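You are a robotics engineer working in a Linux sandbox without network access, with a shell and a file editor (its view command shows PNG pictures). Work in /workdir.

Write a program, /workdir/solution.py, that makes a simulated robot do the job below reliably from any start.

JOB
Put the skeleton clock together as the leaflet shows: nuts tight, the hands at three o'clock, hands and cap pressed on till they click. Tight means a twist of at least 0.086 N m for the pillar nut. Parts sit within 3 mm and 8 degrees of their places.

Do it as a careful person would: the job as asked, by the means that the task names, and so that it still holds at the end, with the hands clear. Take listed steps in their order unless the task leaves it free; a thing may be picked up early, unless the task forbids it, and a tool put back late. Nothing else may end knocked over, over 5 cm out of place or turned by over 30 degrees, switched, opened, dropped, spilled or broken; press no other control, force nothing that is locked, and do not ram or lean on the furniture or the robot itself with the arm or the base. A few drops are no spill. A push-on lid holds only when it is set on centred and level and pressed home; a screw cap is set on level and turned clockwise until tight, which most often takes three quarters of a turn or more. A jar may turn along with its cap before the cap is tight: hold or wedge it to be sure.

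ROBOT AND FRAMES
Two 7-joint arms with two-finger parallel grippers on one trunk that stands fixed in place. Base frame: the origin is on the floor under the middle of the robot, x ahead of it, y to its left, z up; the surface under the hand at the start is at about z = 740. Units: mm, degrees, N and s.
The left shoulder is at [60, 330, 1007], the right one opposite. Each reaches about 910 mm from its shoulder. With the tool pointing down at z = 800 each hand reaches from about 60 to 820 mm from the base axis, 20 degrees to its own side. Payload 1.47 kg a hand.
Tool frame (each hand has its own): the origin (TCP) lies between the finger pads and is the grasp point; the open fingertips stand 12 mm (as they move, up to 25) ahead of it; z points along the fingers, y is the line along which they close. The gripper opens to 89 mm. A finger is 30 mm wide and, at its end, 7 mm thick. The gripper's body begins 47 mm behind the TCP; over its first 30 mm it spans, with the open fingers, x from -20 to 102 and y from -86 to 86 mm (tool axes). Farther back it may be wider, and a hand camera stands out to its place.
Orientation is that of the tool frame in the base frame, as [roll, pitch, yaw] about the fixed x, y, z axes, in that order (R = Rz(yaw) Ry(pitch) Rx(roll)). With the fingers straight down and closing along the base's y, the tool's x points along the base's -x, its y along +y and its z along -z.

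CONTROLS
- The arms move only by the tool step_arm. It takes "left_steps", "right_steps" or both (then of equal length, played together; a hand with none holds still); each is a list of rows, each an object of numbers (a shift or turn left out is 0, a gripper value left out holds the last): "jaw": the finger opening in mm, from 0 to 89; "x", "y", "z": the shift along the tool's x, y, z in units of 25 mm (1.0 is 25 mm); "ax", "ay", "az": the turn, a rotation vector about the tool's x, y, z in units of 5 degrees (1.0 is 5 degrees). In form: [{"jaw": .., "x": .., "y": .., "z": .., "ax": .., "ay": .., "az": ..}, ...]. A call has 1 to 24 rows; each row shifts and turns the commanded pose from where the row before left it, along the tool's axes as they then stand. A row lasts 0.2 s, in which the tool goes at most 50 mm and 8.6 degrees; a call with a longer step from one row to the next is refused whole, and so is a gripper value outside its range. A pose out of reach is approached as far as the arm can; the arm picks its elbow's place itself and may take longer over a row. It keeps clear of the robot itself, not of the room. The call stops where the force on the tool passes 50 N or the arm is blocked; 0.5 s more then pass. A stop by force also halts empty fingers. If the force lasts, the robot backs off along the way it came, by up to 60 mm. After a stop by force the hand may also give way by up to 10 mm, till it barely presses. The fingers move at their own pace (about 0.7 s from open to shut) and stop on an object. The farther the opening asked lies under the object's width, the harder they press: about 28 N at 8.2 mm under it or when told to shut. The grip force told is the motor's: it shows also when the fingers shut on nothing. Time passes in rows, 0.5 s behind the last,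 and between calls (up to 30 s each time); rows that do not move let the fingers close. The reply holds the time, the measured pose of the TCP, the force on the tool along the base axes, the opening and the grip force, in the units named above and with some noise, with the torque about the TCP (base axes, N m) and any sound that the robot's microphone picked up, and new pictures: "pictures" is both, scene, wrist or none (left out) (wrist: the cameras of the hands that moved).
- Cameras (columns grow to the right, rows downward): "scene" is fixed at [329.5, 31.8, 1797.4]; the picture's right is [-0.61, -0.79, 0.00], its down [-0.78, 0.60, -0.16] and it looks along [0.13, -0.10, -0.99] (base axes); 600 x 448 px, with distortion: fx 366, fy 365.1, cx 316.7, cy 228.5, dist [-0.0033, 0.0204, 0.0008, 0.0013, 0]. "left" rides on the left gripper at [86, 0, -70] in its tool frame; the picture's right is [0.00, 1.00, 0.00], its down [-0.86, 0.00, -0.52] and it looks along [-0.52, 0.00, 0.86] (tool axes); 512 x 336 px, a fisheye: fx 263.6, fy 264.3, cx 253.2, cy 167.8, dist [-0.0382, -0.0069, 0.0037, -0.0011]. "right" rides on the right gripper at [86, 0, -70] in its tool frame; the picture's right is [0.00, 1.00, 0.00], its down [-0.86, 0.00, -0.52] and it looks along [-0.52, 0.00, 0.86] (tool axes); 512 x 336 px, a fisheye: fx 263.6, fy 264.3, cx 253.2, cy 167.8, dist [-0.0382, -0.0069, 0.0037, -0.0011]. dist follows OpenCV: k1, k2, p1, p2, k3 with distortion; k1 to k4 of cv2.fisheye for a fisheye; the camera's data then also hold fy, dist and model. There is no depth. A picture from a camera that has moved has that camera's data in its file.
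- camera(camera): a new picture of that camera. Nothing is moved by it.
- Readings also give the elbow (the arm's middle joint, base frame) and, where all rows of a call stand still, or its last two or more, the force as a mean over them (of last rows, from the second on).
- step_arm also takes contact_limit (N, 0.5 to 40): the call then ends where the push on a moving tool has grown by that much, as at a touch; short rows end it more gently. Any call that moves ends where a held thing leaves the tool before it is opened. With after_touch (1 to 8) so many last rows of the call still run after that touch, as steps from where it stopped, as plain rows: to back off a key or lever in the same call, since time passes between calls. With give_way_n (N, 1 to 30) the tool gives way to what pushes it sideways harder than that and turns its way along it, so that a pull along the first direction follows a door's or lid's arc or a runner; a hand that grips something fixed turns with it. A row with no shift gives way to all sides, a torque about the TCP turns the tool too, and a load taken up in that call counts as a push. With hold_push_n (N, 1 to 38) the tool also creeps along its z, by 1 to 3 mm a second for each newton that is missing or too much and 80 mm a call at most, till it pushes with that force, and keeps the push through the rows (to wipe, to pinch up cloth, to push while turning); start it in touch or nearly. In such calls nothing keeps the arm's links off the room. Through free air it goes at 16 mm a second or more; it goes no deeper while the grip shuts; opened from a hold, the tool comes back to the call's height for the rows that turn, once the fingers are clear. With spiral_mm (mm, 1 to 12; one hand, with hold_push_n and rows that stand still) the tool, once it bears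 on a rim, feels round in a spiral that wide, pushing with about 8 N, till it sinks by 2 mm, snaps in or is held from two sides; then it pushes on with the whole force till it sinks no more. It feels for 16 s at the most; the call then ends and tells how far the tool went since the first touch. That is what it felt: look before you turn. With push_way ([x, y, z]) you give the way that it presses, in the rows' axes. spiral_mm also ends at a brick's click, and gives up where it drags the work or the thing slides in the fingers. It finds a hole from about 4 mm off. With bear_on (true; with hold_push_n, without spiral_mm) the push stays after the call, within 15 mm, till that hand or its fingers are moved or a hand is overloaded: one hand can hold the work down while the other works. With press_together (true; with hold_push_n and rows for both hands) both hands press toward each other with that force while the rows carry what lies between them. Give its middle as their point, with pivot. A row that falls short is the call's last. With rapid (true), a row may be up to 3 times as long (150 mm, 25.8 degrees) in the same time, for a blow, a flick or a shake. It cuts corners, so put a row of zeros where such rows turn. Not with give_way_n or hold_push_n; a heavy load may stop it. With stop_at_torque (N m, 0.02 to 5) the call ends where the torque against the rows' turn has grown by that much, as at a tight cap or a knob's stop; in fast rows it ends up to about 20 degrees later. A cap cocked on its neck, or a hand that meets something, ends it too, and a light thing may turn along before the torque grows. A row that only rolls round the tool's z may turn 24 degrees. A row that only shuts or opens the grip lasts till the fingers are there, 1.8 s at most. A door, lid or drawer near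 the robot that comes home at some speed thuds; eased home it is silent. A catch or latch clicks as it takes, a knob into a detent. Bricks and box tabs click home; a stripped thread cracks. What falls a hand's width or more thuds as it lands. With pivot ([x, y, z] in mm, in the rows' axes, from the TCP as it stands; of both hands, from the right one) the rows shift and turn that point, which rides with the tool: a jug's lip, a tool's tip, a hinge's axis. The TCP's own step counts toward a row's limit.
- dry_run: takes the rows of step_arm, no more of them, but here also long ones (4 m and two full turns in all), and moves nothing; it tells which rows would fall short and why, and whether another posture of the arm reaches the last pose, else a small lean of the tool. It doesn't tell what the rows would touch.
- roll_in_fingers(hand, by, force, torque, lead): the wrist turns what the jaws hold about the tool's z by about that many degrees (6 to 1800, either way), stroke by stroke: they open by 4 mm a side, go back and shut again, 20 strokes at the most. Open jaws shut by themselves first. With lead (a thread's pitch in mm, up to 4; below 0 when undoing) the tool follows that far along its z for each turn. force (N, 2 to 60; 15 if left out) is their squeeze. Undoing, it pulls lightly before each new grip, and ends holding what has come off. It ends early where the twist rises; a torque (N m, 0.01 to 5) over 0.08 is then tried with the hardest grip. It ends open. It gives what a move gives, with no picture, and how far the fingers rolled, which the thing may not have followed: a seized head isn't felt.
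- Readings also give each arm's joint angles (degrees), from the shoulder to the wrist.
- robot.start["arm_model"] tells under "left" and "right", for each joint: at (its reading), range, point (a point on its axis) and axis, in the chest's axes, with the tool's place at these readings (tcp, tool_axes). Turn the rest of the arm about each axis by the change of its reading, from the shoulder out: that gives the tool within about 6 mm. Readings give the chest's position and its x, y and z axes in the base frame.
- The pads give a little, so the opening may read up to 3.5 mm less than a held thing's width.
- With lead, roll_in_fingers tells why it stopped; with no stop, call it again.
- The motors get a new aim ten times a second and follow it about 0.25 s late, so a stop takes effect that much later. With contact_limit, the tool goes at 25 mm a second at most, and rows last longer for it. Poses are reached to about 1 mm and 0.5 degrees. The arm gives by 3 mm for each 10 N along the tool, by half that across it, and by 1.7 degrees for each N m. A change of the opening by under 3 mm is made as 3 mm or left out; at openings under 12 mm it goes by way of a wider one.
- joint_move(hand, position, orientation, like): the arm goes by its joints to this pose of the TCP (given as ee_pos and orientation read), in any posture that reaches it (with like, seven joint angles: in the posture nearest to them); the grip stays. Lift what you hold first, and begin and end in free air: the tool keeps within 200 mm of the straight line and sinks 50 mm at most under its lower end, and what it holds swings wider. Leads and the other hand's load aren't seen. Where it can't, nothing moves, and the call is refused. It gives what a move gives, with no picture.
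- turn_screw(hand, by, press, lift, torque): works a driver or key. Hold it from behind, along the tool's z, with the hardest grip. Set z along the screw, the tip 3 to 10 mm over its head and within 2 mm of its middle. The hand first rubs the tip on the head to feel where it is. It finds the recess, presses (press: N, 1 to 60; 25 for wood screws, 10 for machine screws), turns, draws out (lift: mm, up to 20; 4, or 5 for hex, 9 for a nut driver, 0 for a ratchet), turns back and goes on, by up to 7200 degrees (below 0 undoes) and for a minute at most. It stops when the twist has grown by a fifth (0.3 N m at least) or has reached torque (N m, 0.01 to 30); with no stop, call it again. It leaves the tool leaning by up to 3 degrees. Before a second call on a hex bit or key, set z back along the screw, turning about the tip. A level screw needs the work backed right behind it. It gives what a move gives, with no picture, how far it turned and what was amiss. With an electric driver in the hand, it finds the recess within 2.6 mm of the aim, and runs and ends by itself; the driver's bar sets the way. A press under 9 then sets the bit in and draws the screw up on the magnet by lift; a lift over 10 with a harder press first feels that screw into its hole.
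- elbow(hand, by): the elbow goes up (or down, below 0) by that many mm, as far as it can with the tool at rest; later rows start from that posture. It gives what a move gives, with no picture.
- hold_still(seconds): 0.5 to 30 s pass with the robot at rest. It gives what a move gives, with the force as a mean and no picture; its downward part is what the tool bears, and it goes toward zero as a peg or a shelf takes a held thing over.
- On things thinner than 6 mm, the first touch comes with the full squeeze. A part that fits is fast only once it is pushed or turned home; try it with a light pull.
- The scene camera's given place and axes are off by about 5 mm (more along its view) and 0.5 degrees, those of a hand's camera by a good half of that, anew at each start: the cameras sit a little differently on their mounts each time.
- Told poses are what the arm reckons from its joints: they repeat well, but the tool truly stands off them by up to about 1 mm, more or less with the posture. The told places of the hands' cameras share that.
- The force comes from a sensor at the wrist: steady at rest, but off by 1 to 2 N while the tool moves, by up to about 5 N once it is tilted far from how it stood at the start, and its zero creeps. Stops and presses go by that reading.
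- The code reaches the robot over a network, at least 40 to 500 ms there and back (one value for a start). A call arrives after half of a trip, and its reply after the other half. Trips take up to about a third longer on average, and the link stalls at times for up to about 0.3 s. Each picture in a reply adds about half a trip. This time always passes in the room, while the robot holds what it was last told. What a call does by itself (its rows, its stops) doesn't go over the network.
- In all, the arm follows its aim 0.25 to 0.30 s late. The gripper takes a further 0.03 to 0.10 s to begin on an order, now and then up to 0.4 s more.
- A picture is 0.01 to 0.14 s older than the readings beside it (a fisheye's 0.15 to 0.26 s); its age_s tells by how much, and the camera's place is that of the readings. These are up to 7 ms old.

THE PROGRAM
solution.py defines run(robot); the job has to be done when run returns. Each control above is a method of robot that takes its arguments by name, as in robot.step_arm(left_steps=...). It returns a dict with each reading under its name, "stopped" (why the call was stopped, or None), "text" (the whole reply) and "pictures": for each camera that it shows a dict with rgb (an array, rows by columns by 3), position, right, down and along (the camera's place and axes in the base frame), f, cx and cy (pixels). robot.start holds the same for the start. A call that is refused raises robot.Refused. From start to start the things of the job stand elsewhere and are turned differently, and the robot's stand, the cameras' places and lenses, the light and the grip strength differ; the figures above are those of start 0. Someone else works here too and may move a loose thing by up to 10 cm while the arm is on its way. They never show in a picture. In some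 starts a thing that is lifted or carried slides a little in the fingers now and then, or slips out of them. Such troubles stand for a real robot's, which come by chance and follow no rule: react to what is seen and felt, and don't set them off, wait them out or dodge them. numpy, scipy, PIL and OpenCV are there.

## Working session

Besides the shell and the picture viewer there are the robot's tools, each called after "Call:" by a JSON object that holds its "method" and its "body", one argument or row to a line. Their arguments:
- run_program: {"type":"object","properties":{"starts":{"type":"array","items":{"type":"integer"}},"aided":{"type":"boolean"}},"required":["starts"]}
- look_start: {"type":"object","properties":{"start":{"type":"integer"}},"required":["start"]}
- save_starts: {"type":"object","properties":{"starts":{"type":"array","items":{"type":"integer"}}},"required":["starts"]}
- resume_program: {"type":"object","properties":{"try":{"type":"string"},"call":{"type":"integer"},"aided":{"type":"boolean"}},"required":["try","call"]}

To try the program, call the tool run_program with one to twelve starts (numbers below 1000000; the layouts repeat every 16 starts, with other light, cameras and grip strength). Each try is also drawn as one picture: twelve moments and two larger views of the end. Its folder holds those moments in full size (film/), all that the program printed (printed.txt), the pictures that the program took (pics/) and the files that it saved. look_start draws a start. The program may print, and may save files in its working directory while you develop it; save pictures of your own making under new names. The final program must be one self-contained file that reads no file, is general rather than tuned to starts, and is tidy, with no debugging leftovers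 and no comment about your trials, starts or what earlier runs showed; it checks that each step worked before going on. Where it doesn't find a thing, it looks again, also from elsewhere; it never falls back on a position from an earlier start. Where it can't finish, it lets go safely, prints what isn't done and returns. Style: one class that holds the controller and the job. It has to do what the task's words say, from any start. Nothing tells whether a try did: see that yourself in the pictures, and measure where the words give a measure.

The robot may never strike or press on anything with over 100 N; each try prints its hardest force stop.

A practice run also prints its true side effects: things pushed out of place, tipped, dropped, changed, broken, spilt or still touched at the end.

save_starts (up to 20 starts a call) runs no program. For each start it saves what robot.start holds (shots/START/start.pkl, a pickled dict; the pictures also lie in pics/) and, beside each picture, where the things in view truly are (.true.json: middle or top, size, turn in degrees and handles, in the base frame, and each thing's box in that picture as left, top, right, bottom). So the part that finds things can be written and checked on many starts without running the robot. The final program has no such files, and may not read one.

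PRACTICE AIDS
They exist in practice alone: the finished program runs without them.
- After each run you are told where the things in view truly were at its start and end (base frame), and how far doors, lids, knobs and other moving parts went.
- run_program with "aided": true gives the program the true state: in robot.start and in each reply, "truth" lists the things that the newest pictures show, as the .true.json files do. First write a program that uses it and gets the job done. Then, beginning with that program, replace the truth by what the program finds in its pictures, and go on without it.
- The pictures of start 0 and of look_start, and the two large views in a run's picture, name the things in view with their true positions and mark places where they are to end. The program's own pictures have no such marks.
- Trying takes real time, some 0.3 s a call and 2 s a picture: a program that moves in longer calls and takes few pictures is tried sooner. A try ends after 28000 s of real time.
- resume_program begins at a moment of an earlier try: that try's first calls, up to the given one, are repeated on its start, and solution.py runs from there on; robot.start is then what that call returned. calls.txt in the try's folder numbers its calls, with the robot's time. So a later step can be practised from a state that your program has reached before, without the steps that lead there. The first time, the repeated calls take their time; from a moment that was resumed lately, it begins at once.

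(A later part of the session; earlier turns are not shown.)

```bash
cd /workdir; cat src/d_kit.py src/e_vision.py src/g_plan.py
```

```text
# ---------------------------------------------------------------- the kit
# Clock frame: origin on the table under the centre pin, x to three o'clock, y to twelve, z up.
# A part's frame lies at the foot of its bore and is parallel to the clock's once the part is fitted.

TABLE = 740.
BORE = 2.1
PINS = {'barrel': (0, -36.4), 'copper': (31.35, 12.1), 'escape': (17.1, 37.55), 'anchor': (-13.15, 40.4)}
PILLARS = [(0, 66.6), (56.5, -28.2), (-56.5, -28.2)]
DIAL_POSTS = [polar(72.6, angle) for angle in (15, -75, 165)]
PLATE_PIN = (-24.4, -12.3)
PEGS = [(53, 0)] + [(x, side * y) for x, y in ((103, 48.5), (38, 57.5), (-18.5, 36)) for side in (1, -1)]
FLOOR, PIN_TOP, STUD_TOP, POST_TOP, CENTRE_TOP = 19.1, 59.8, 73., 88., 115.


def clock_back():
    solids = [bar(polar(-92.4, angle), polar(92.4, angle), 38.3, 0, 14.8, edges='top') for angle in range(0, 180, 45)]
    solids += [disc(82.4, 14.8, FLOOR - 1, edges='top')]
    solids += [disc(2.1, FLOOR, PIN_TOP - 1, at, edges='side') for at in PINS.values()]
    solids += [disc(2.3, FLOOR, CENTRE_TOP - 1, edges='side')]
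    for at in PILLARS:
        solids += [disc(5.5, FLOOR, 59.4, at, edges='top side'), disc(2.6, 60, STUD_TOP, at, edges='side')]
    for at in DIAL_POSTS:
        solids += [disc(5, FLOOR, 79.4, at, edges='top side'), disc(1.9, 80, POST_TOP, at, edges='side')]
    return shape_of(solids, 4, False)


def tube(low, high, radius=6.):
    return disc(radius, low, high, hole=BORE, edges='top side')


def wheel(radius, inner, top, *pinion, height=39.):
    spokes = disc(.7 * inner, top - 2, top, hole=.7 * inner - .1, edges='')
    return shape_of([tube(0, height), disc(radius, top - 2, top, hole=inner, edges='top'), spokes, *pinion])


def pointer(direction, length, spade_at, spade):
    return shape_of([disc(6.7, 0, 8.6, hole=BORE),
                     bar((0, 0), polar(length, direction), 1.9, 0, 1.5, end_radius=.75, edges='top'),
                     disc(spade, 0, 1.5, polar(spade_at, direction), edges='top')])


def front_plate():
    solids = [disc(11.3, 0, 3.9, hole=BORE, edges='top'), disc(2.1, 3.9, 16.5, PLATE_PIN, edges='side')]
    for at in PILLARS:
        solids += [bar(np.multiply(at, .16), np.multiply(at, .84), 7.65, 0, 3.9, edges='top'),
                   disc(11, 0, 3.9, at, hole=BORE, edges='top')]
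    for name, at in PINS.items():
        root = (0, at[1]) if name in ('escape', 'anchor') else np.multiply(at, .3)
        solids += [bar(root, at, 7.6, 0, 3.9, edges='top'), disc(7.6, 0, 3.9, at, edges='top')]
    return shape_of(solids, 3, False)


def peg_board():
    return shape_of([bar((-133, 0), (133, 0), 80.15, 0, 8, edges='top')]
                    + [disc(2.1, 8, 19, at, edges='top side') for at in PEGS], 6, False)


def rack():
    rails = [bar((-155, y), (155, y), 5, 0, 12, edges='top') for y in (36, -36)]
    return shape_of(rails + [bar((x, -31), (x, 31), 7, 0, 12, edges='top') for x in (143, 89, -88)], 6, False)


CLOCK, PEG_BOARD, RACK = clock_back(), peg_board(), rack()
LEAFLET = shape_of([bar((0, 0), (305, 0), 215, -40, 0, edges='top')], 8, False)
LEAFLET_SLOPE = 61.
SHAPES = {
    'spring barrel': shape_of([tube(13, 39), disc(21.3, 3, 13, edges='top side'), disc(26.6, 0, 3, edges='top')]),
    'great wheel': wheel(24, 20.3, 17.9, disc(8.4, 0, 5, hole=BORE, edges='side')),
    'copper wheel': wheel(20, 16.3, 23, disc(7.4, 14.5, 21, hole=BORE, edges='side')),
    'escape wheel': wheel(15.6, 11.7, 27.9, disc(7.2, 19, 26, hole=BORE, edges='side')),
    'blued anchor': shape_of([disc(6, 0, 39, hole=BORE), disc(7.5, 26.2, 28.4, hole=5.9, edges='top')]
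                             + [bar(polar(4.8, way), polar(19.9, way), 2.4, 26.2, 28.4, edges='top') for way in (47, -55)]),
    'front plate': front_plate(),
    'pillar nut': shape_of([disc(10, 0, 11, hole=BORE)]),
    'small wheel': shape_of([tube(1.5, 13.5), disc(15.7, 0, 1.5, edges='top')]),
    'hour wheel': wheel(19, 15, 6, height=24.8),
    'enamel dial': shape_of([disc(85.5, 0, 7.6, hole=54.9, edges=''), disc(83.7, 7.6, 8.2, hole=54.9, edges='top')]
                            + [disc(1.9, 8, 8.7, at, edges='top') for at in DIAL_POSTS], 5, False),
    'hour hand': pointer(0, 48, 34.2, 5.2),
    'minute hand': pointer(90, 74.5, 52, 3.9),
    'centre cap': shape_of([disc(6.7, 0, 8, hole=BORE, edges='foot side'), disc(5.6, 8, 12.1, edges='top side')], 2),
}
HUB = shape_of([disc(6.7, 0, 8.6, hole=BORE)])
HANDS = {'hour hand': 0, 'minute hand': 90}          # where each points at three o'clock
KEYED = ('blued anchor', 'front plate', 'enamel dial', *HANDS)
PUSHED = (*HANDS, 'centre cap')
LARGE = ('enamel dial', 'front plate')
SMALL = [name for name in SHAPES if name not in LARGE]


def step_of(name, at, height, pin_top, proud=0.):
    """A step of the leaflet: the part's seat, how far its pin stands above it, how far it stays above it unforced."""
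    return Record(name=name, seat=shift(*at, height), entry=pin_top - height, proud=proud)


STEPS = [step_of('spring barrel', PINS['barrel'], FLOOR, PIN_TOP),
         step_of('great wheel', (0, 0), FLOOR, CENTRE_TOP),
         step_of('copper wheel', PINS['copper'], FLOOR, PIN_TOP),
         step_of('escape wheel', PINS['escape'], FLOOR, PIN_TOP),
         step_of('blued anchor', PINS['anchor'], FLOOR, PIN_TOP),
         step_of('front plate', (0, 0), 60, CENTRE_TOP),
         *(step_of('pillar nut', at, 64, STUD_TOP, 4.5) for at in PILLARS),
         step_of('small wheel', PLATE_PIN, 64, 77),
         step_of('hour wheel', (0, 0), 64, CENTRE_TOP),
         step_of('enamel dial', (0, 0), 80, POST_TOP),
         step_of('hour hand', (0, 0), 89.5, CENTRE_TOP, 1.5),
         step_of('minute hand', (0, 0), 99, CENTRE_TOP, 1.5),
         step_of('centre cap', (0, 0), 108, CENTRE_TOP, 1.)]


# ---------------------------------------------------------------- pictures

LOG_GAIN, LOG_FLOOR = 1.9, 58.
SPANS, WIDE_SPANS = (3, 2, 1.4, 1, 1), (6, 4, 3, 2, 1.4, 1)          # pixels, round by round
LOOSE = np.r_[30, 30, 30, .5, .5, .5]          # spreads of a pose, mm and radians
STANDING = np.r_[30, 30, .2, .002, .002, .5]
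TIPPED = np.r_[10, 10, 5, .3, .3, .3]
RESTING = np.r_[3, 3, .1, .02, .02, .1]
ON_PIN = np.r_[.7, .7, 2, .01, .01, .3]
IN_HAND = np.r_[.9, .7, .4, .01, .03, .025]
VIEW_SLACK = np.r_[.5, .5, .5, .001, .001, .001]
ARM_NOISE = np.r_[.2, .2, .2, .001, .001, .001]
MOUNT_NOISE = np.r_[3, 3, 3, .01, .01, .01]


def middle_of(thing):
    return carry(thing.pose, thing.shape.middle)


def contrast_of(rgb):
    """The picture in logarithms, so that an edge counts the same in shade and in glare."""
    return LOG_GAIN * np.log(cv2.GaussianBlur(rgb.astype(np.float32), (0, 0), .6) + LOG_FLOOR)


def view_from(picture, tool, jaw, mount):
    """A picture with its lens and pose; `mount` corrects the camera's told place."""
    axes = np.c_[picture['right'], picture['down'], picture['along']]
    told = frame(picture['position'], Rotation.from_matrix(axes).as_matrix())
    return Record(image=contrast_of(picture['rgb']), told=told,
                  pose=told @ mount, tool=tool, jaw=jaw, lens=picture['dist'],
                  focus=np.array([picture['f'], picture['fy']]), centre=np.array([picture['cx'], picture['cy']]))


def project(view, points):
    local = (points - view.pose[:3, 3]) @ view.pose[:3, :3]
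    radius = np.hypot(local[..., 0], local[..., 1]) + 1e-9
    angle = np.minimum(np.arctan2(radius, local[..., 2]), 1.4)
    bent = angle * np.polyval(np.r_[view.lens[::-1], 1], angle ** 2)
    return view.centre + view.focus * local[..., :2] * (bent / radius)[..., None]


def in_sight(view, points, others=(), margin=.1):
    """Which points lie in the picture, hidden neither by the camera's own hand nor by the other things."""
    pixels, size, eye = project(view, points), np.array(view.image.shape[1::-1]), view.pose[:3, 3]
    seen = ((pixels > 4) & (pixels < size - 5)).all(1) & (np.linalg.norm(pixels - view.centre, axis=1) < 250)
    into, boxes = inverse(view.tool), hand_boxes(view.jaw)[:9] + np.array([[-1, 0, -1], [1, 0, .5]])
    seen[seen] = ~behind_boxes(boxes, carry(into, points[seen]), carry(into, eye))
    rays = unit(points - eye)
    for other in others:
        aside = np.linalg.norm(np.cross(rays, middle_of(other) - eye), axis=1)
        near, into = seen & (aside < other.shape.extent + margin), inverse(other.pose)
        if near.any():
            seen[near] = ~behind_shape(other.shape, carry(into, points[near]), carry(into, eye), margin)
    return seen


def expected_edges(view, shape, pose, others=()):
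    """The shape's edges that the view should show: points, pixels, normals in the picture, lengths in pixels."""
    eye = view.pose[:3, 3]
    (points,), tangents, (lengths,) = outline(shape, carry(inverse(pose), [eye]))
    points, tangents = carry(pose, points), tangents @ pose[:3, :3].T
    seen = lengths > 0
    seen[seen] = in_sight(view, points[seen], others)
    points, tangents, lengths = points[seen], tangents[seen], lengths[seen]
    pixels = project(view, points)
    along = (project(view, points + .1 * tangents) - pixels) * 10
    return points, pixels, unit(along)[:, ::-1] * (-1, 1), lengths * np.linalg.norm(along, axis=1)


def nearest_edges(view, pixels, normals, span):
    """Per sample: the offset along its normal to the likeliest edge within a few spans, and a trust from 0 to 1."""
    steps = np.arange(-int(5 * span + 2), int(5 * span + 2) + 1) / 2
    lines = pixels[:, None] + normals[:, None] * steps[:, None]
    aside = normals[:, None, ::-1] * (-1.2, 1.2)
    strips = [cv2.remap(view.image, (lines + k * aside).astype(np.float32), None, cv2.INTER_LINEAR) for k in (-1, 0, 1)]
    profile = sum(strips) / 3
    slope = np.linalg.norm(profile[:, 2:] - profile[:, :-2], axis=2)
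    cross = np.linalg.norm(strips[2] - strips[0], axis=2)[:, 1:-1] / 2.4
    before, here, after, steps = slope[:, :-2], slope[:, 1:-1], slope[:, 2:], steps[2:-2]
    merit = (here >= before) * (here > after) * np.minimum(here, .6) * np.exp(-(steps / span) ** 2 / 2)
    best = np.arange(len(pixels)), merit.argmax(1)
    bend = np.minimum(before[best] - 2 * here[best] + after[best], -1e-6)
    offset = steps[best[1]] + np.clip((before[best] - after[best]) / bend / 4, -.25, .25)
    strength = np.maximum(here[best] - .7 * cross[:, 1:-1][best], 0) * (merit[best] > 0)
    return offset, strength ** 2 / (strength ** 2 + .1 ** 2) / (1 + (offset / span / 1.3) ** 2) ** 2


def edge_equations(view, shape, pose, span, others):
    """Normal equations for a nudge of the pose toward one view's edges, and the edge length found and expected."""
    points, pixels, normals, lengths = expected_edges(view, shape, pose, others)
    if len(points) < 4:
        return np.zeros((6, 6)), np.zeros(6), 0., 0.
    offset, trust = nearest_edges(view, pixels, normals, span)
    moves = np.stack([((project(view, points + .1 * axis) - pixels) * normals).sum(1) * 10 for axis in (X, Y, Z)], 1)
    moves = np.c_[moves, np.cross(points - pose[:3, 3], moves)]
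    weight = trust * np.minimum(lengths / 5, 1) / (.3 + .3 * span) ** 2
    matrix, vector = moves.T @ (moves * weight[:, None]), moves.T @ (offset * weight)
    slack = np.eye(6) + matrix * ARM_NOISE ** 2
    return np.linalg.solve(slack, matrix), np.linalg.solve(slack, vector), trust @ lengths, lengths.sum()


def twist_between(start, pose):
    return np.r_[pose[:3, 3] - start[:3, 3], rotvec(pose[:3, :3] @ start[:3, :3].T)]


def fit(shape, guess, views, spread, others=(), spans=SPANS, axes=np.eye(3), start=None):
    """Refines a pose on the views' edges. `spread` tells how far off the guess may be, along the given axes.

    The result holds the pose, the edge length expected in pixels and the share of it that was found."""
    axes = np.kron(np.eye(2), axes)
    prior, pose = axes @ np.diag(1 / spread ** 2) @ axes.T, guess if start is None else start
    for span in spans:
        matrix, vector, found, length = np.zeros((6, 6)), np.zeros(6), 0., 0.
        for view in views:
            terms = edge_equations(view, shape, pose, span, others)
            matrix, vector, found, length = matrix + terms[0], vector + terms[1], found + terms[2], length + terms[3]
        pose = nudged(pose, np.linalg.solve(matrix + prior, vector - prior @ twist_between(guess, pose)))
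    return Record(pose=pose, length=length, share=found / (length + 1e-9),
                  doubt=np.sqrt(np.diag(np.linalg.inv(matrix + prior))))


def calibrate(things, views, mount, spans):
    """Fits a camera's mount together with the poses of standing things; sets the views' poses."""
    poses, count = [thing.pose for thing in things], 6 * len(things)
    prior = np.diag(1 / np.r_[np.tile(STANDING * (1, 1, 3, 1, 1, 1), len(things)), MOUNT_NOISE] ** 2)
    for span in spans:
        moved = [twist_between(thing.pose, pose) for thing, pose in zip(things, poses)]
        matrix, vector = prior.copy(), -prior @ np.concatenate(moved + [twist_between(np.eye(4), mount)])
        for view in views:
            view.pose = view.told @ mount
            for index, (thing, pose) in enumerate(zip(things, poses)):
                sight = pose[:3, 3] - view.pose[:3, 3]
                if np.linalg.norm(sight) < 360:
                    ride = np.block([[np.eye(3), np.cross(sight, np.eye(3))], [np.zeros((3, 3)), np.eye(3)]])
                    both = np.c_[np.eye(6, count, 6 * index), -ride @ np.kron(np.eye(2), view.told[:3, :3])]
                    own_matrix, own_vector, *_ = edge_equations(view, thing.shape, pose, span, ())
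                    matrix, vector = matrix + both.T @ own_matrix @ both, vector + both.T @ own_vector
        *changes, last = np.linalg.solve(matrix, vector).reshape(-1, 6)
        poses, mount = [nudged(pose, change) for pose, change in zip(poses, changes)], nudged(mount, last)
    for view in views:
        view.pose = view.told @ mount
    return poses, mount


# ---------------------------------------------------------------- grips and room

HORIZON = 25.          # clearances beyond this many mm are all alike
TIGHT = .3
MOST_LEAN = 62


def waist(width, low, high, tips=None, at=(0, 0), spins=range(0, 360, 15)):
    """A place to grip: its width, the heights between which the pads bear, the fingertips' height when fitting."""
    return Record(width=width, low=low, high=high, tips=tips, at=at, spins=spins)


WAISTS = {
    'spring barrel': [waist(12, 13, 39, 28), waist(42.6, 3, 13)],
    'great wheel': [waist(12, 18, 39, 29), waist(12, 5, 16), waist(48, 16, 18)],
    'copper wheel': [waist(12, 23, 39, 29.5), waist(12, 0, 14.5), waist(40, 21, 23)],
    'escape wheel': [waist(12, 28, 39, 30.8), waist(12, 0, 19), waist(31.2, 26, 28)],
    'blued anchor': [waist(12, 28.4, 39, 31), waist(12, 0, 26)],
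    'front plate': [waist(15, 0, 3.9, .5, np.multiply(at, .55), (heading(at), heading(at) + 180)) for at in PILLARS[1:]]
                   + [waist(15, 0, 3.9, .5, (0, -39), (90, -90))],
    'pillar nut': [waist(20, 0, 11, 2.5)],
    'small wheel': [waist(12, 1.5, 13.5, 5), waist(31.4, 0, 1.5)],
    'hour wheel': [waist(12, 6, 24.8, 15), waist(38, 4, 6)],
    'enamel dial': [waist(33.6, 0, 8.2, 1.5, polar(69, angle), (angle + 90, angle - 90)) for angle in range(0, 360, 30)],
    'hour hand': [waist(13.4, 0, 8.6, 3.2)],
    'minute hand': [waist(13.4, 0, 8.6, 3.2)],
    'centre cap': [waist(13.6, 0, 8, 2)],
    'clock': [waist(4.6, FLOOR, CENTRE_TOP, 62)] + [waist(11, FLOOR, 60, 45, at) for at in PILLARS]
             + [waist(10, FLOOR, 80, 62, at) for at in DIAL_POSTS],
}


def straight_grips(name):
    """Grips from above along the part's bore, each a tool pose in the part's frame."""
    return [Record(pose=downward((*place.at, place.tips + tip_at(place.width)), spin), width=place.width)
            for place in WAISTS[name] if place.tips for spin in place.spins]


def grips_round(place):
    """Grips across a waist: the pose, its lean about the closing line, and how unsafe it is."""
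    tip, length = tip_at(place.width), place.high - place.low
    line, inset = np.outer(np.linspace(place.low, place.high, 20), Z), min(2, length / 2)
    for height in np.linspace(place.low + inset, place.high - inset, 1 + int(length / 7) + (length > 4)):
        for lean, aside, depth in itertools.product(range(-180, 180, 12), (-12, -6, 0, 6, 12), (.5, 3, 6.5)):
            pose = downward((0, 0, height), 0) @ turn(Y, lean) @ shift(aside, 0, depth - tip)
            x, _, z = carry(inverse(pose), line).T
            borne = length * ((np.abs(x) < 14.5) & (z < tip) & (z > tip - 22)).mean()
            if borne > min(3, .7 * length):
                yield pose, lean, 10 / (borne + 1) + abs(aside) / 16 + .6 / (depth + .3)


@functools.lru_cache(None)
def slanted_grips(name):
    """All grips of a part as stacks: tool poses, widths, how unsafe each is, the least cost of setting down."""
    poses, facts = [], []
    for place in WAISTS[name]:
        spins = np.array([shift(*place.at) @ turn(Z, spin) for spin in place.spins])
        for pose, lean, risk in grips_round(place):
            undone = min(abs(lean), 56)
            poses.append(spins @ pose)
            facts += [(place.width, risk, (undone / 30) ** 2 + (abs(lean) - undone) / 4)] * len(spins)
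    if name in SMALL:
        height = SHAPES[name].high.max()
        for spin, side, depth in itertools.product(range(0, 360, 12), (90, -90), (0, 2.5)):
            poses.append([shift(z=height / 2) @ turn(Z, spin) @ turn(X, side) @ shift(z=depth - tip_at(height))])
            facts.append((height, 2 - depth / 3, 90 / 4))
    return (np.vstack(poses), *np.array(facts).T)


def clearance(tool, jaw, things, load=None, floor=-np.inf):
    """Least distance from the hand, and its load, to the table and the things; gives up early below `floor`."""
    boxes = hand_boxes(round(jaw))
    points = carry(tool, corners(boxes))
    if load:
        points = np.vstack([points, carry(tool @ load.pose, load.part.shape.cloud[::3])])
    least, into = min(points[:, 2].min() - TABLE, HORIZON), inverse(tool)
    for thing in things:
        if least < floor:
            break
        near = points[np.linalg.norm(points - middle_of(thing), axis=1) < thing.shape.extent + least + 60]
        if len(near):
            cloud = carry(into @ thing.pose, thing.shape.cloud)
            close = (np.abs(cloud - (25, 0, -140)) < np.add((88, 81, 165), least)).all(1)
            near = carry(inverse(thing.pose), near)
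            near = near[near[:, 2] < thing.shape.high.max() + least]
            least = min(least, box_distance(boxes, cloud[close]), distance_to(thing.shape, near).min(initial=np.inf))
    return least


def stance(hand, tool, width, things, openings=(16, 8)):
    """What it costs to bring the open fingers to this pose, and the opening to use; infinite if it can't be done."""
    if not (reachable(hand, tool) and reachable(hand, shift(z=12) @ tool, 2)):
        return np.inf, None
    room, jaw = max((clearance(tool, width + extra, things, floor=TIGHT), width + extra) for extra in openings)
    if room < TIGHT:
        return np.inf, None
    return 6 / min(room, 6) - 1 + (roll_of(hand, tool) / 110) ** 2 + 10 / spare_reach(hand, tool), jaw


def setting_down(shape, grip):
    """How to let a held part down as near to upright as may be: the cost, the tool's lean and its height."""
    options, hand = [], corners(hand_boxes(round(grip.width) + 10))
    for lean in range(-60, 61, 4):
        tool = downward((0, 0, 0), 0) @ turn(Y, lean)
        part = tool @ inverse(grip.pose)
        foot = (shape.cloud @ part[2, :3]).min() + part[2, 3]
        drop = max(0, foot - (hand @ tool[2, :3]).min() + 1.5)
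        options.append(((lean / 30) ** 2 + tilt_of(part) / 4 + drop / 2.5, lean, drop - foot))
    return min(options)


def best_grip(hand, part, things, bound, avoid=()):
    """The cheapest way for this hand to pick the part up so that it can be stood up elsewhere, if under the bound."""
    poses, widths, risks, least_down = slanted_grips(part.name)
    spin = turn(Z, 0 if part.name in KEYED else heading(part.pose[2, :2]))
    tools = part.pose @ spin @ poses
    tilts = np.degrees(np.arccos(np.clip(-tools[:, 2, 2], -1, 1)))
    costs = risks + (tilts / 30) ** 2 + least_down
    kept = np.flatnonzero((tilts < MOST_LEAN) & (spare_reach(hand, tools) > 6))
    kept = kept[(tools[kept, 2, :3] @ corners(hand_boxes(20)).T).min(1) + tools[kept, 2, 3] > TABLE - 2]
    things = sorted([part, *things], key=lambda thing: np.linalg.norm(middle_of(thing) - middle_of(part)))
    best = None
    for index in kept[np.argsort(costs[kept])]:
        if costs[index] > bound:
            break
        tool, grip = tools[index], Record(pose=spin @ poses[index], width=widths[index])
        shut = box_distance(hand_boxes(grip.width + 1.6)[:8], carry(inverse(grip.pose), part.shape.cloud))
        if shut < .5 or any(np.less(gap(tool, failed), (8, 20)).all() for failed in avoid):
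            continue
        cost, jaw = stance(hand, tool, grip.width, things)
        if costs[index] + cost < bound:
            cost += costs[index] - least_down[index] + setting_down(part.shape, grip)[0]
            if cost < bound:
                bound, best = cost, Record(hand=hand, grip=grip, jaw=jaw, cost=cost)
    return best
```

```bash
cd /workdir; cat src/f_search.py; cat dev/hooks.py; cat mk.sh
```

```text
# ---------------------------------------------------------------- searching

EDGE_WAYS = 8
CHANCE, FAINT, SURE = .3, .34, .56          # shares of a thing's edges that are found


def merit_of(result):
    return (result.share - CHANCE) * math.sqrt(result.length)


def chart(view, centre, half, pitch, others=()):
    """The view redrawn from above on the level plane through `centre`; rows run along x, columns along y."""
    x, y = (np.arange(-round(size / pitch), round(size / pitch) + 1) * pitch for size in half)
    grid = centre + x[:, None, None] * X + y[:, None] * Y
    coarse = cv2.resize(grid, None, fx=.25, fy=.25)
    seen = in_sight(view, coarse.reshape(-1, 3), others).reshape(coarse.shape[:2]).astype(np.float32)
    source = cv2.GaussianBlur(view.image, (0, 0), pitch / 2.5) if pitch > 1.5 else view.image
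    return Record(image=cv2.remap(source, project(view, grid).astype(np.float32), None, cv2.INTER_LINEAR),
                  seen=cv2.resize(seen, grid.shape[1::-1]) > .9, eye=view.pose[:3, 3], grid=grid, pitch=pitch)


def overview(views, centre, half, pitch, others=()):
    """One chart blended from many views, each counting most right under its camera."""
    if not views:
        raise RuntimeError('the place could not be looked at')
    total, weights = 0., 0.
    for view in views:
        part = chart(view, centre, half, pitch, others)
        weight = part.seen * cv2.blur(part.seen * 1., (9, 9)) ** 4 * (np.linalg.norm(part.grid - part.eye, axis=2) / 200) ** -20
        total, weights = total + part.image * weight[..., None], weights + weight
    return Record(image=(total / (weights[..., None] + 1e-30)).astype(np.float32), seen=weights > 0,
                  eye=centre + 1e5 * Z, grid=part.grid, pitch=pitch)


def slopes(image):
    return [cv2.Sobel(image, -1, 1 - axis, axis) / 8 for axis in (1, 0)]


def evidence(sheet):
    """Per direction of its normal: how much likelier than chance an edge runs through each cell of the chart."""
    along_x, along_y = slopes(sheet.image)
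    steep = np.array([np.linalg.norm(cos * along_x + sin * along_y, axis=2)
                      for cos, sin in (polar(1, 180 * k / EDGE_WAYS) for k in range(EDGE_WAYS))])
    strength = np.maximum(steep - .7 * np.roll(steep, EDGE_WAYS // 2, 0), 0) ** 2
    return ((strength / (strength + .1 ** 2) - CHANCE) * sheet.seen).astype(np.float32)


def sweep(shape, poses, sheets, reach, count, lifts=(0,), apart=7, keyed=True):
    """Slides each pose over the charts by up to `reach` cells, also lifted; gives the likeliest few."""
    size = np.multiply(reach, 2) + 1
    scores, totals = np.zeros((len(poses), len(lifts), *size), np.float32), np.ones(len(poses))
    for sheet in sheets:
        if not hasattr(sheet, 'evidence'):
            sheet.evidence = evidence(sheet)
        corner, eye = sheet.grid[0, 0], sheet.eye
        sight = carry(poses[0], shape.middle) - eye
        offsets = np.rint(np.outer(lifts, sight[:2] / -sight[2]) / sheet.pitch).clip(-8, 8).astype(int)
        least = offsets.min(0)
        windows = np.lib.stride_tricks.sliding_window_view(sheet.evidence, size + offsets.max(0) - least, (1, 2))
        points, tangents, lengths = outline(shape, np.einsum('nji,nj->ni', poses[:, :3, :3], eye - poses[:, :3, 3]))
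        rays = points @ poses[:, :3, :3].transpose(0, 2, 1) + poses[:, None, :3, 3] - eye
        tangents = tangents @ poses[:, :3, :3].transpose(0, 2, 1)
        tangents = tangents - rays * tangents[..., 2:] / rays[..., 2:]
        cells = (eye - corner + rays * (corner[2] - eye[2]) / rays[..., 2:])[..., :2] / sheet.pitch
        cells = np.rint(cells).astype(int) - reach + least
        ways = np.rint(np.arctan2(-tangents[..., 0], tangents[..., 1]) / math.pi * EDGE_WAYS).astype(int) % EDGE_WAYS
        lengths = lengths * np.linalg.norm(tangents, axis=2) * ((cells >= 0) & (cells < windows.shape[1:3])).all(2)
        for score, way, cell, length in zip(scores, ways, cells, lengths.astype(np.float32)):
            used = length > 0
            found = np.tensordot(length[used], windows[way[used], cell[used, 0], cell[used, 1]], 1)
            score += [found[i:i + size[0], j:j + size[1]] for i, j in offsets - least]
        totals += lengths.sum(1)
    best = scores.reshape(len(poses), -1).max(1) / np.sqrt(totals)
    guesses, left = [], best.copy()
    while len(guesses) < count and left.max() > -np.inf:
        index = left.argmax()
        cosines = (poses[:, :3, :3] * poses[index, :3, :3]).sum(1)
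        left[(cosines.min(1) if keyed else cosines[:, 2]) > polar(1, apart)[0]] = -np.inf
        lift, *cell = np.unravel_index(scores[index].argmax(), scores[index].shape)
        guesses.append(Record(pose=shift(*(np.subtract(cell, reach) * sheets[0].pitch), lifts[lift]) @ poses[index],
                              score=best[index]))
    return guesses


def views_of(views, point, count, others=()):
    """The nearest views that show the point."""
    around = point + np.array([[0, 0, 0], [15, 0, 0], [-15, 0, 0], [0, 15, 0], [0, -15, 0]])
    shown = [view for view in views if in_sight(view, around, others).sum() > 3]
    return sorted(shown, key=lambda view: np.linalg.norm(view.pose[:3, 3] - point))[:count]


def rest_on(things, shape, pose):
    """The pose, lowered or raised a little until the shape rests on the table or on one of the things."""
    points = carry(pose, shape.cloud)
    ground = np.full(len(points), TABLE)
    for thing in things:
        apart = np.linalg.norm((middle_of(thing) - points.mean(0))[:2])
        if tilt_of(thing.pose) < 12 and apart < thing.shape.extent + shape.extent:
            tops, broad = thing.shape.high + thing.pose[2, 3], thing.shape.radii[:, 0] > 3
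            under = (off_plan(thing.shape, carry(inverse(thing.pose), points)) < -1) & broad & (tops < points[:, 2:] + 6)
            ground = np.maximum(ground, (under * tops).max(1))
    return shift(z=(ground - points[:, 2]).max()) @ pose


def thing_of(name, shape, pose):
    return Record(name=name, shape=shape, pose=pose, share=1., length=0.)


def find_large(name, shape, height, yaws, sheet, views, others, spread=STANDING, count=4):
    """The best fit of a large flat thing anywhere on the overview, which then no longer shows it."""
    centre = sheet.grid.mean((0, 1)) * (1, 1, 0) + height * Z
    poses = np.array([shift(*centre) @ turn(Z, yaw) @ shift(*shape.middle * (-1, -1, 0)) for yaw in yaws])
    reach = np.array(sheet.seen.shape) // 2 - int(shape.extent * .9 / sheet.pitch)
    fits = [fit(shape, guess.pose, views_of(views, carry(guess.pose, shape.middle), 5), spread, others, WIDE_SPANS)
            for guess in sweep(shape, poses, [sheet], reach, count)]
    best = max(fits, key=merit_of)
    best.name, best.shape = name, shape
    covered = off_plan(shape, carry(inverse(best.pose), sheet.grid.reshape(-1, 3))).min(1) < 5
    covered = covered.reshape(sheet.seen.shape)
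    sheet.seen, sheet.evidence = sheet.seen & ~covered, sheet.evidence * ~covered
    return best


def turned_clock(clock, views, others):
    """The clock's pose, out of the eight that its outline allows."""
    views = views_of(views, clock.pose[:3, 3], 5)
    return max((fit(clock.shape, clock.pose @ turn(Z, yaw), views, STANDING, others, (4, 3, 2, 1.4))
                for yaw in range(0, 360, 45)), key=merit_of).pose


def turned_dial(pose, views):
    """The dial's pose, turned to where its three holes show as dark dots."""
    yaws = np.arange(0, 360, .5)
    dots = np.array([carry(pose @ turn(Z, yaw), [(*at, 8.2) for at in DIAL_POSTS]) for yaw in yaws]).reshape(-1, 3)
    samples = dots[:, None] + np.vstack([np.zeros(3), 4.5 * ring_of(4.5, 3)[0]]) @ pose[:3, :3].T
    depths, counts = np.zeros(len(dots)), np.zeros(len(dots))
    for view in views:
        levels = cv2.remap(view.image, project(view, samples).astype(np.float32), None, cv2.INTER_LINEAR).mean(2)
        seen = in_sight(view, dots)
        depths, counts = depths + seen * (levels[:, 1:].min(1) - levels[:, 0]), counts + seen
    return pose @ turn(Z, yaws[(depths / (counts + .01)).reshape(-1, 3).sum(1).argmax()])


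def paleness(image):
    colours = np.exp(image / LOG_GAIN) - LOG_FLOOR
    return colours.min(-1) / (colours.max(-1) + 25)


def find_leaflet(views):
    """The leaflet, as the sloping band that is palest against what lies before and beside it."""
    ys, slope, best = np.arange(-600, 601, 5), turn(Y, -LEAFLET_SLOPE), (-np.inf,)
    across = np.r_[-np.ones(8) / 16, np.ones(87) / 87, -np.ones(8) / 16]
    for x in range(600, 1050, 5):
        points = np.vstack([[(x - 5, y, TABLE) for y in ys],
                            carry(shift(x, 0, TABLE) @ slope, [(up, y, 0) for up in (3, 8, 30, 60, 90) for y in ys])])
        total, count = np.zeros(len(points)), 1e-3
        for view in views:
            if -60 < x - view.pose[0, 3] < 270:
                seen = in_sight(view, points)
                image = cv2.remap(view.image, project(view, points[None]).astype(np.float32), None, cv2.INTER_LINEAR)
                total, count = total + np.where(seen, paleness(image[0]), 0), count + seen
        before, *bands = np.reshape(total / count, (-1, len(ys)))
        scores = (np.convolve(np.mean(bands, 0), across, 'same')
                  + np.convolve(np.mean(bands[:2], 0) - before, np.maximum(across, 0), 'same'))
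        best = max(best, (scores.max(), x, ys[scores.argmax()]))
    guess = shift(*best[1:], TABLE) @ slope
    result = fit(LEAFLET, guess, views_of(views, guess[:3, 3], 8), np.r_[5, 6, .2, .002, .002, .04], (), WIDE_SPANS)
    return thing_of('leaflet', LEAFLET, result.pose)


def busy_spots(views, centre, half, things):
    """Places on the level through `centre` where edges of several directions meet, the busiest first."""
    sheet = overview(views, centre, half, 2, things)
    clear = cv2.erode(sheet.seen.astype(np.uint8), np.ones((5, 5)))[..., None]
    along_x, along_y = (slope * clear for slope in slopes(sheet.image))
    xx, yy, xy = (cv2.GaussianBlur((a * b).sum(2), (0, 0), 3)
                  for a, b in ((along_x, along_x), (along_y, along_y), (along_x, along_y)))
    busy = np.sqrt(np.maximum((xx + yy) / 2 - np.hypot((xx - yy) / 2, xy), 0))
    peaks = (busy == cv2.dilate(busy, np.ones((9, 9)))) & (busy > .05)
    return list(sheet.grid[peaks][np.argsort(-busy[peaks])])


def attitudes(name, tipped):
    """The ways in which a small part may stand, or else lie, each centred near the middle of its bore."""
    shape = SHAPES[name]
    headings = np.linspace(0, 360, int(np.clip(1.5 * shape.extent, 16, 60)), endpoint=False)
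    if not tipped:
        ways = [(yaw, 0, 0) for yaw in (headings if name in KEYED else [0])]
    elif name in HANDS:
        ways = [(yaw, tilt, spin - HANDS[name]) for yaw in headings for tilt in (30, 60, 90, 120, 180) for spin in (90, -90)]
    else:
        tilts = (30, 90, 180) if name == 'centre cap' else (14, 28, 43, 57, 73, 90, 107, 123, 137, 155, 180)
        ways = [(yaw, tilt, spin) for yaw in headings[::1 + (name in KEYED)] for tilt in tilts
                for spin in (range(0, 360, 45) if name in KEYED else [0])]
    poses = np.tile(np.eye(4), (len(ways), 1, 1))
    poses[:, :3, :3] = Rotation.from_euler('ZYZ', ways, degrees=True).as_matrix()
    poses[:, :3, 3] = -poses[:, :3, :3] @ (shape.middle * (.4, .4, 1))
    return poses


def share_of(shape, pose, views, others):
    """The share of the shape's edges that the views show, each view being allowed a little slack."""
    singles = [fit(shape, pose, [view], VIEW_SLACK, others, (1.4, 1)) for view in views]
    return sum(single.share * single.length for single in singles) / (sum(single.length for single in singles) + 1e-9)


def settle(name, guess, views, others, tipped):
    """Fits a loose part. Its share drops for what is unlikely: lying, standing on its head, resting on nothing."""
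    shape = SHAPES[name]
    result = fit(shape, guess, views, TIPPED if tipped else STANDING, others)
    pose = result.pose
    if name == 'pillar nut' and tilt_of(pose) > 90:
        pose = pose @ shift(z=shape.high[0]) @ turn(X, 180)
    if tipped and tilt_of(pose) < 9 and name in SMALL:
        return settle(name, rest_on(others, shape, upright(pose)), views, others, False)
    sunk = TABLE - carry(pose, shape.cloud)[:, 2].min()
    if tipped and sunk > 1.2:
        pose = fit(shape, shift(z=sunk - .8) @ pose, views, RESTING, others, (2, 1.4, 1)).pose
    share = share_of(shape, pose, views, others)
    if name in HANDS:
        share = min(share, share_of(HUB, pose, views, others) + (-.08 if tipped else .05))
    share -= .03 * max(abs(rest_on(others, shape, pose)[2, 3] - pose[2, 3]) - 3, 0)
    share -= .03 * (tilt_of(pose) > 9) + .05 * (tilt_of(pose) > 150)
    return Record(name=name, shape=shape, pose=pose, share=share, length=result.length)


def settle_large(part, views, others):
    """Fits the plate or the dial near where it is thought to be, and rests it on what lies under it."""
    views = views_of(views, middle_of(part), 5)
    result = fit(part.shape, part.pose, views, LOOSE, others, WIDE_SPANS)
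    pose = upright(result.pose) if tilt_of(result.pose) < 2.5 else result.pose
    if part.name == 'enamel dial':
        pose = turned_dial(pose, views)
    rested = rest_on(others, part.shape, pose)
    pose = rested if gap(rested, pose)[0] < 4 else pose
    return Record(name=part.name, shape=part.shape, pose=pose, share=result.share, length=result.length)


def guesses_at(spot, names, views, others, tipped, count):
    """Rough poses of the named parts near the spot, standing or else tipped."""
    views, guesses = views_of(views, spot, 4, others), []
    sheets = [chart(view, spot, (100, 100), 1.25, others) for view in views]
    ground = rest_on(others, HUB, shift(*spot))[2, 3]
    for name in names if views else ():
        shape, poses = SHAPES[name], attitudes(name, tipped)
        poses[:, :2, 3] += spot[:2]
        poses[:, 2, 3] = ground - (poses[:, 2, :3] @ shape.cloud.T).min(1)
        lifts = (0, 4, 8) if ground == TABLE else (0, -4, -8)
        for guess in sweep(shape, poses, sheets, (15, 15), count, lifts, 15, name in KEYED):
            guesses.append(Record(name=name, score=guess.score, views=views,
                                  pose=guess.pose if tipped else rest_on(others, shape, guess.pose)))
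    return guesses


def identify(names, spots, views, others, tipped):
    """Fits of the named parts from their likeliest rough poses at the spots."""
    guesses = [guess for spot in spots for guess in guesses_at(spot, names, views, others, tipped, 5 if tipped else 1)]
    tried = {name: [] for name in names}
    for guess in sorted(guesses, key=lambda guess: -guess.score):
        earlier = tried[guess.name]
        if len(earlier) < (12 if tipped else 7) and not any(np.less(gap(guess.pose, pose), (3, 10)).all() for pose in earlier):
            earlier.append(guess.pose)
            yield settle(guess.name, guess.pose, guess.views, others, tipped)


def clash(one, other):
    """Whether two things would take up the same room."""
    return any((distance_to(b.shape, carry(inverse(b.pose) @ a.pose, a.shape.cloud)) < 1.5).mean() > .2
               for a, b in ((one, other), (other, one)))


def covers(thing, spot, margin):
    return np.linalg.norm(carry(thing.pose, thing.shape.cloud)[:, :2] - spot[:2], axis=1).min() < margin


def search(names, spots, views, others, barred=(), earlier=None):
    """Those of the named parts that are found at the spots; `barred` holds finds that have proved false.

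    An earlier find is put to the test against all other ways of standing and lying."""
    wanted, found = list(names), []
    fits = [settle(earlier.name, earlier.pose, views, others, tilt_of(earlier.pose) > 9)] if earlier else []
    for tipped in (False, True):
        fits += identify(sorted(set(wanted)), spots, views, others + found, tipped)
        for result in sorted(fits, key=merit_of, reverse=True):
            good = result.share > FAINT if tipped else not earlier and (result.share > SURE or merit_of(result) > 6)
            rivals = (found + [other for other in others if other.name in SMALL]
                      + [false for false in barred if false.name == result.name])
            if good and result.name in wanted and not any(clash(result, rival) for rival in rivals):
                found.append(result)
                wanted.remove(result.name)
        spots = [spot for spot in spots if wanted and not any(covers(part, spot, 9) for part in found)]
    return found


# ---- dev hooks
import builtins,pickle,time,traceback,os,sys
np.set_printoptions(precision=1,suppress=True,linewidth=220)
LOG=open('log.txt','w');DEV=Record(calls=0,shots=[],truth={},me=None,depth=0)
def log(*a): builtins.print(*a,file=LOG,flush=True)
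def print(*a):
    log('!!',*a)
    if not str(a[0]).startswith('Setback'): builtins.print(*a)
def ps(T): return f"{T[:3,3].round(1)} y{heading(T[:,0] if not 9<tilt_of(T)<171 else T[:,2]):.1f} t{tilt_of(T):.1f}"
def desc(p):
    if not p: return str(p)
    s=f"{p.name} {ps(p.pose)} s{getattr(p,'share',0):.2f}"
    T=[t for t in DEV.truth.get(p.name,[])]
    if T:
        t=min(T,key=lambda t:np.linalg.norm(middle_of(p)-t['centre']));s+=f" (err {(middle_of(p)-t['centre']).round(0)} y{t['yaw']} t{t['tilt']})"
    return s
def hook(name,before=None,after=None):
    old=getattr(Clockmaker,name)
    def new(s,*a,**k):
        if before: before(s,*a,**k)
        r=old(s,*a,**k)
        if after: after(s,r,*a,**k)
        return r
    setattr(Clockmaker,name,new)
def F(s): return np.array(s.state[s.hand+'_wrist_force'])
def stamp(s): return f"[c{DEV.calls} t{s.state['clock']:.0f} cpu{time.process_time():.0f}]"
def _order(s,r,control,**k):
    DEV.calls+=1
    if s.state.get('truth'):
        for n in {t['name'] for t in s.state['truth']}: DEV.truth[n]=[t for t in s.state['truth'] if t['name']==n]
    if s.state.get('heard'): log('    heard',s.state['heard'])
    if r and 'as much as' not in r: log('    stop',stamp(s),r[:150],F(s))
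    if control=='roll_in_fingers': log('    rolled',s.state.get('fingers rolled'),s.state.get('strokes'),ps(s.tool()),s.state[s.hand+'_moment'])
    if 'hold_push_n' in k: log('    push',k['hold_push_n'],ps(s.tool()),F(s))
hook('order',after=_order)
def _look(s,v):
    p=dict(s.state['pictures'][s.hand]);T=s.tool();ok,jpg=cv2.imencode('.png',p.pop('rgb'));p.update(png=jpg,tcp=T[:3,3],R=T[:3,:3],jaw=s.jaw(),hand=s.hand,call=DEV.calls,tag=sys._getframe(2).f_code.co_name,truth=s.state.get('truth'),mount=s.mounts[s.hand])
    v.call=DEV.calls
    with open('shots.pkl','ab') as f: pickle.dump(p,f)
hook('look',after=_look)
def save(s):
    d={k:v for k,v in vars(s).items() if k not in('robot','state','placed')};d['clock']=Record(**{**vars(s.clock),'shape':None}) if s.clock else None
    for k in('parts','barred'): d[k]=[Record(**{**vars(p),'shape':None}) for p in d[k]]
    d['fixtures']={n:Record(**{**vars(p),'shape':None}) for n,p in d['fixtures'].items()}
    with open('states.pkl','ab') as f: pickle.dump((DEV.calls,d),f)
def restore(s,path,call):
    f=open(path,'rb')
    while True:
        c,d=pickle.load(f)
        if c==call: break
    vars(s).update(d);DEV.calls=call;S={**SHAPES,'peg board':PEG_BOARD,'rack':RACK,'leaflet':LEAFLET,'clock':CLOCK}
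    for p in s.things()+s.barred: p.shape=S[p.name]
    s.steps_left=STEPS[len(STEPS)-len(s.steps_left):]
    for st in STEPS[:len(STEPS)-len(s.steps_left)]: s.clock.shape=joined(s.clock.shape,SHAPES[st.name],st.seat[:3,3])
hook('locate',before=lambda s,n:(save(s),log('==',n.name,stamp(s))))
hook('examine',before=lambda s,p:(save(s),log('  examine',desc(p))),after=lambda s,r,p:log('   ->',s.hand,desc(r),stamp(s),J(s)))
hook('calibrate_camera',after=lambda s,r,v:log('calib',s.hand,s.mounts[s.hand][:3,3],np.degrees(rotvec(s.mounts[s.hand][:3,:3])).round(2).tolist(),ps(s.clock.pose),stamp(s)))
hook('take_stock',after=lambda s,r,v:log('stock',stamp(s),*['\n     '+desc(p) for p in s.things()],'\n     missing',s.missing()))
hook('grasp',before=lambda s,t,p:log('  grasp',t.name,p.hand,'w',p.grip.width,'jaw',p.jaw,f"tilt {180-tilt_of(t.pose@p.grip.pose):.0f} roll {roll_of(p.hand,t.pose@p.grip.pose):.0f} cost {getattr(p,'cost',0):.1f}"),after=lambda s,r,t,p:log('   held',s.jaw(),twist_between(r,s.tool())[:3],F(s)))
hook('free_place',after=lambda s,r:log('  place',ps(r@s.load.pose),f'tool tilt {180-tilt_of(r):.0f} roll {roll_of(s.hand,r):.0f}'))
hook('slide_down',after=lambda s,r,t,l,f:log(f'    slide to {l:.1f}: {r:.1f}',twist_between(t,s.tool())[:2],F(s)))
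hook('finish',after=lambda s,r,st:log('  DONE',desc(s.placed.part),stamp(s)))
hook('confirm',after=lambda s,r,st:log(f'    confirm c{DEV.calls} skew {r:.1f}',twist_between(s.seat_of(st),s.placed.part.pose)[:3]))
def _cc(s,r,v,o): log('    clock',ps(s.clock.pose),f'{s.clock.share:.2f}',[(t['centre'][:2],t['yaw']) for t in DEV.truth.get('clock back',[])])
hook('check_clock',after=_cc)
hook('shove',after=lambda s,r,g:log('    shove',ps(s.tool()),F(s),s.jaw()))
class Abort(Exception): pass
LIMIT=Record(setbacks=7,time=3600)
def _abort(s,*a,**k):
    if open('log.txt').read().count('!! Setback')>LIMIT.setbacks or s.state['clock']>LIMIT.time: raise Abort()
hook('place',before=_abort);hook('hunt',before=_abort);hook('finish',before=_abort)
def J(s):
    a=unit(np.cross(Z,carry(s.tool(),-WRIST_BACK*Z)-SHOULDER[s.hand]));e=np.array(s.state[s.hand+'_elbow'])
    return f"J{np.round(s.state[s.hand+'_joint angles']).astype(int).tolist()} side {(e-SHOULDER[s.hand])@a:.0f} ez {e[2]:.0f}"
hook('move_by_joints',before=lambda s,g,l:log('    joints',sys._getframe(2).f_code.co_name,stamp(s),J(s)))
hook('find_clock',after=lambda s,r:log('  clock',ps(s.clock.pose),round(s.clock.share,2),stamp(s)))
hook('recover',before=lambda s:log('  recover',stamp(s),ps(s.tool()),s.jaw(),J(s),[l for l in s.state['text'].split('\n') if not l.startswith(('left_','right_','chest','clock','truth'))]))
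_fit=fit
def fit(shape,guess,views,*a,**k):
    r=_fit(shape,guess,views,*a,**k);who=sys._getframe(1).f_code.co_name
    if who in('grasp','line_up','check_clock','confirm','draw_clock_near'):
        d=twist_between(guess,r.pose);log(f'    {who} c{DEV.calls}',d[:3],np.degrees(d[3:]),f's{r.share:.2f} L{r.length:.0f}')
    return r
RESUME=None
def run(robot):
    s=Clockmaker(robot)
    if RESUME: restore(s,f'/workdir/runs/{RESUME[0]}/states.pkl',RESUME[1]);s.get_ready=lambda:None
    try: s.assemble()
    except Abort: builtins.print('aborted at',s.steps_left[0].name)
    except Exception: log(traceback.format_exc());builtins.print(traceback.format_exc()[-400:])
    log('end',stamp(s));builtins.print(stamp(s),'setbacks',open('log.txt').read().count('!! Setback'))
#!/bin/sh
# mk.sh dev [try call] | final
cd /workdir; cat src/[a-h]_*.py > solution.py
if [ "$1" = dev ]; then cat dev/hooks.py >> solution.py; [ -n "$2" ] && echo "RESUME=('$2',$3)" >> solution.py; fi
python -c "import ast;ast.parse(open('solution.py').read())" && wc -l solution.py
```

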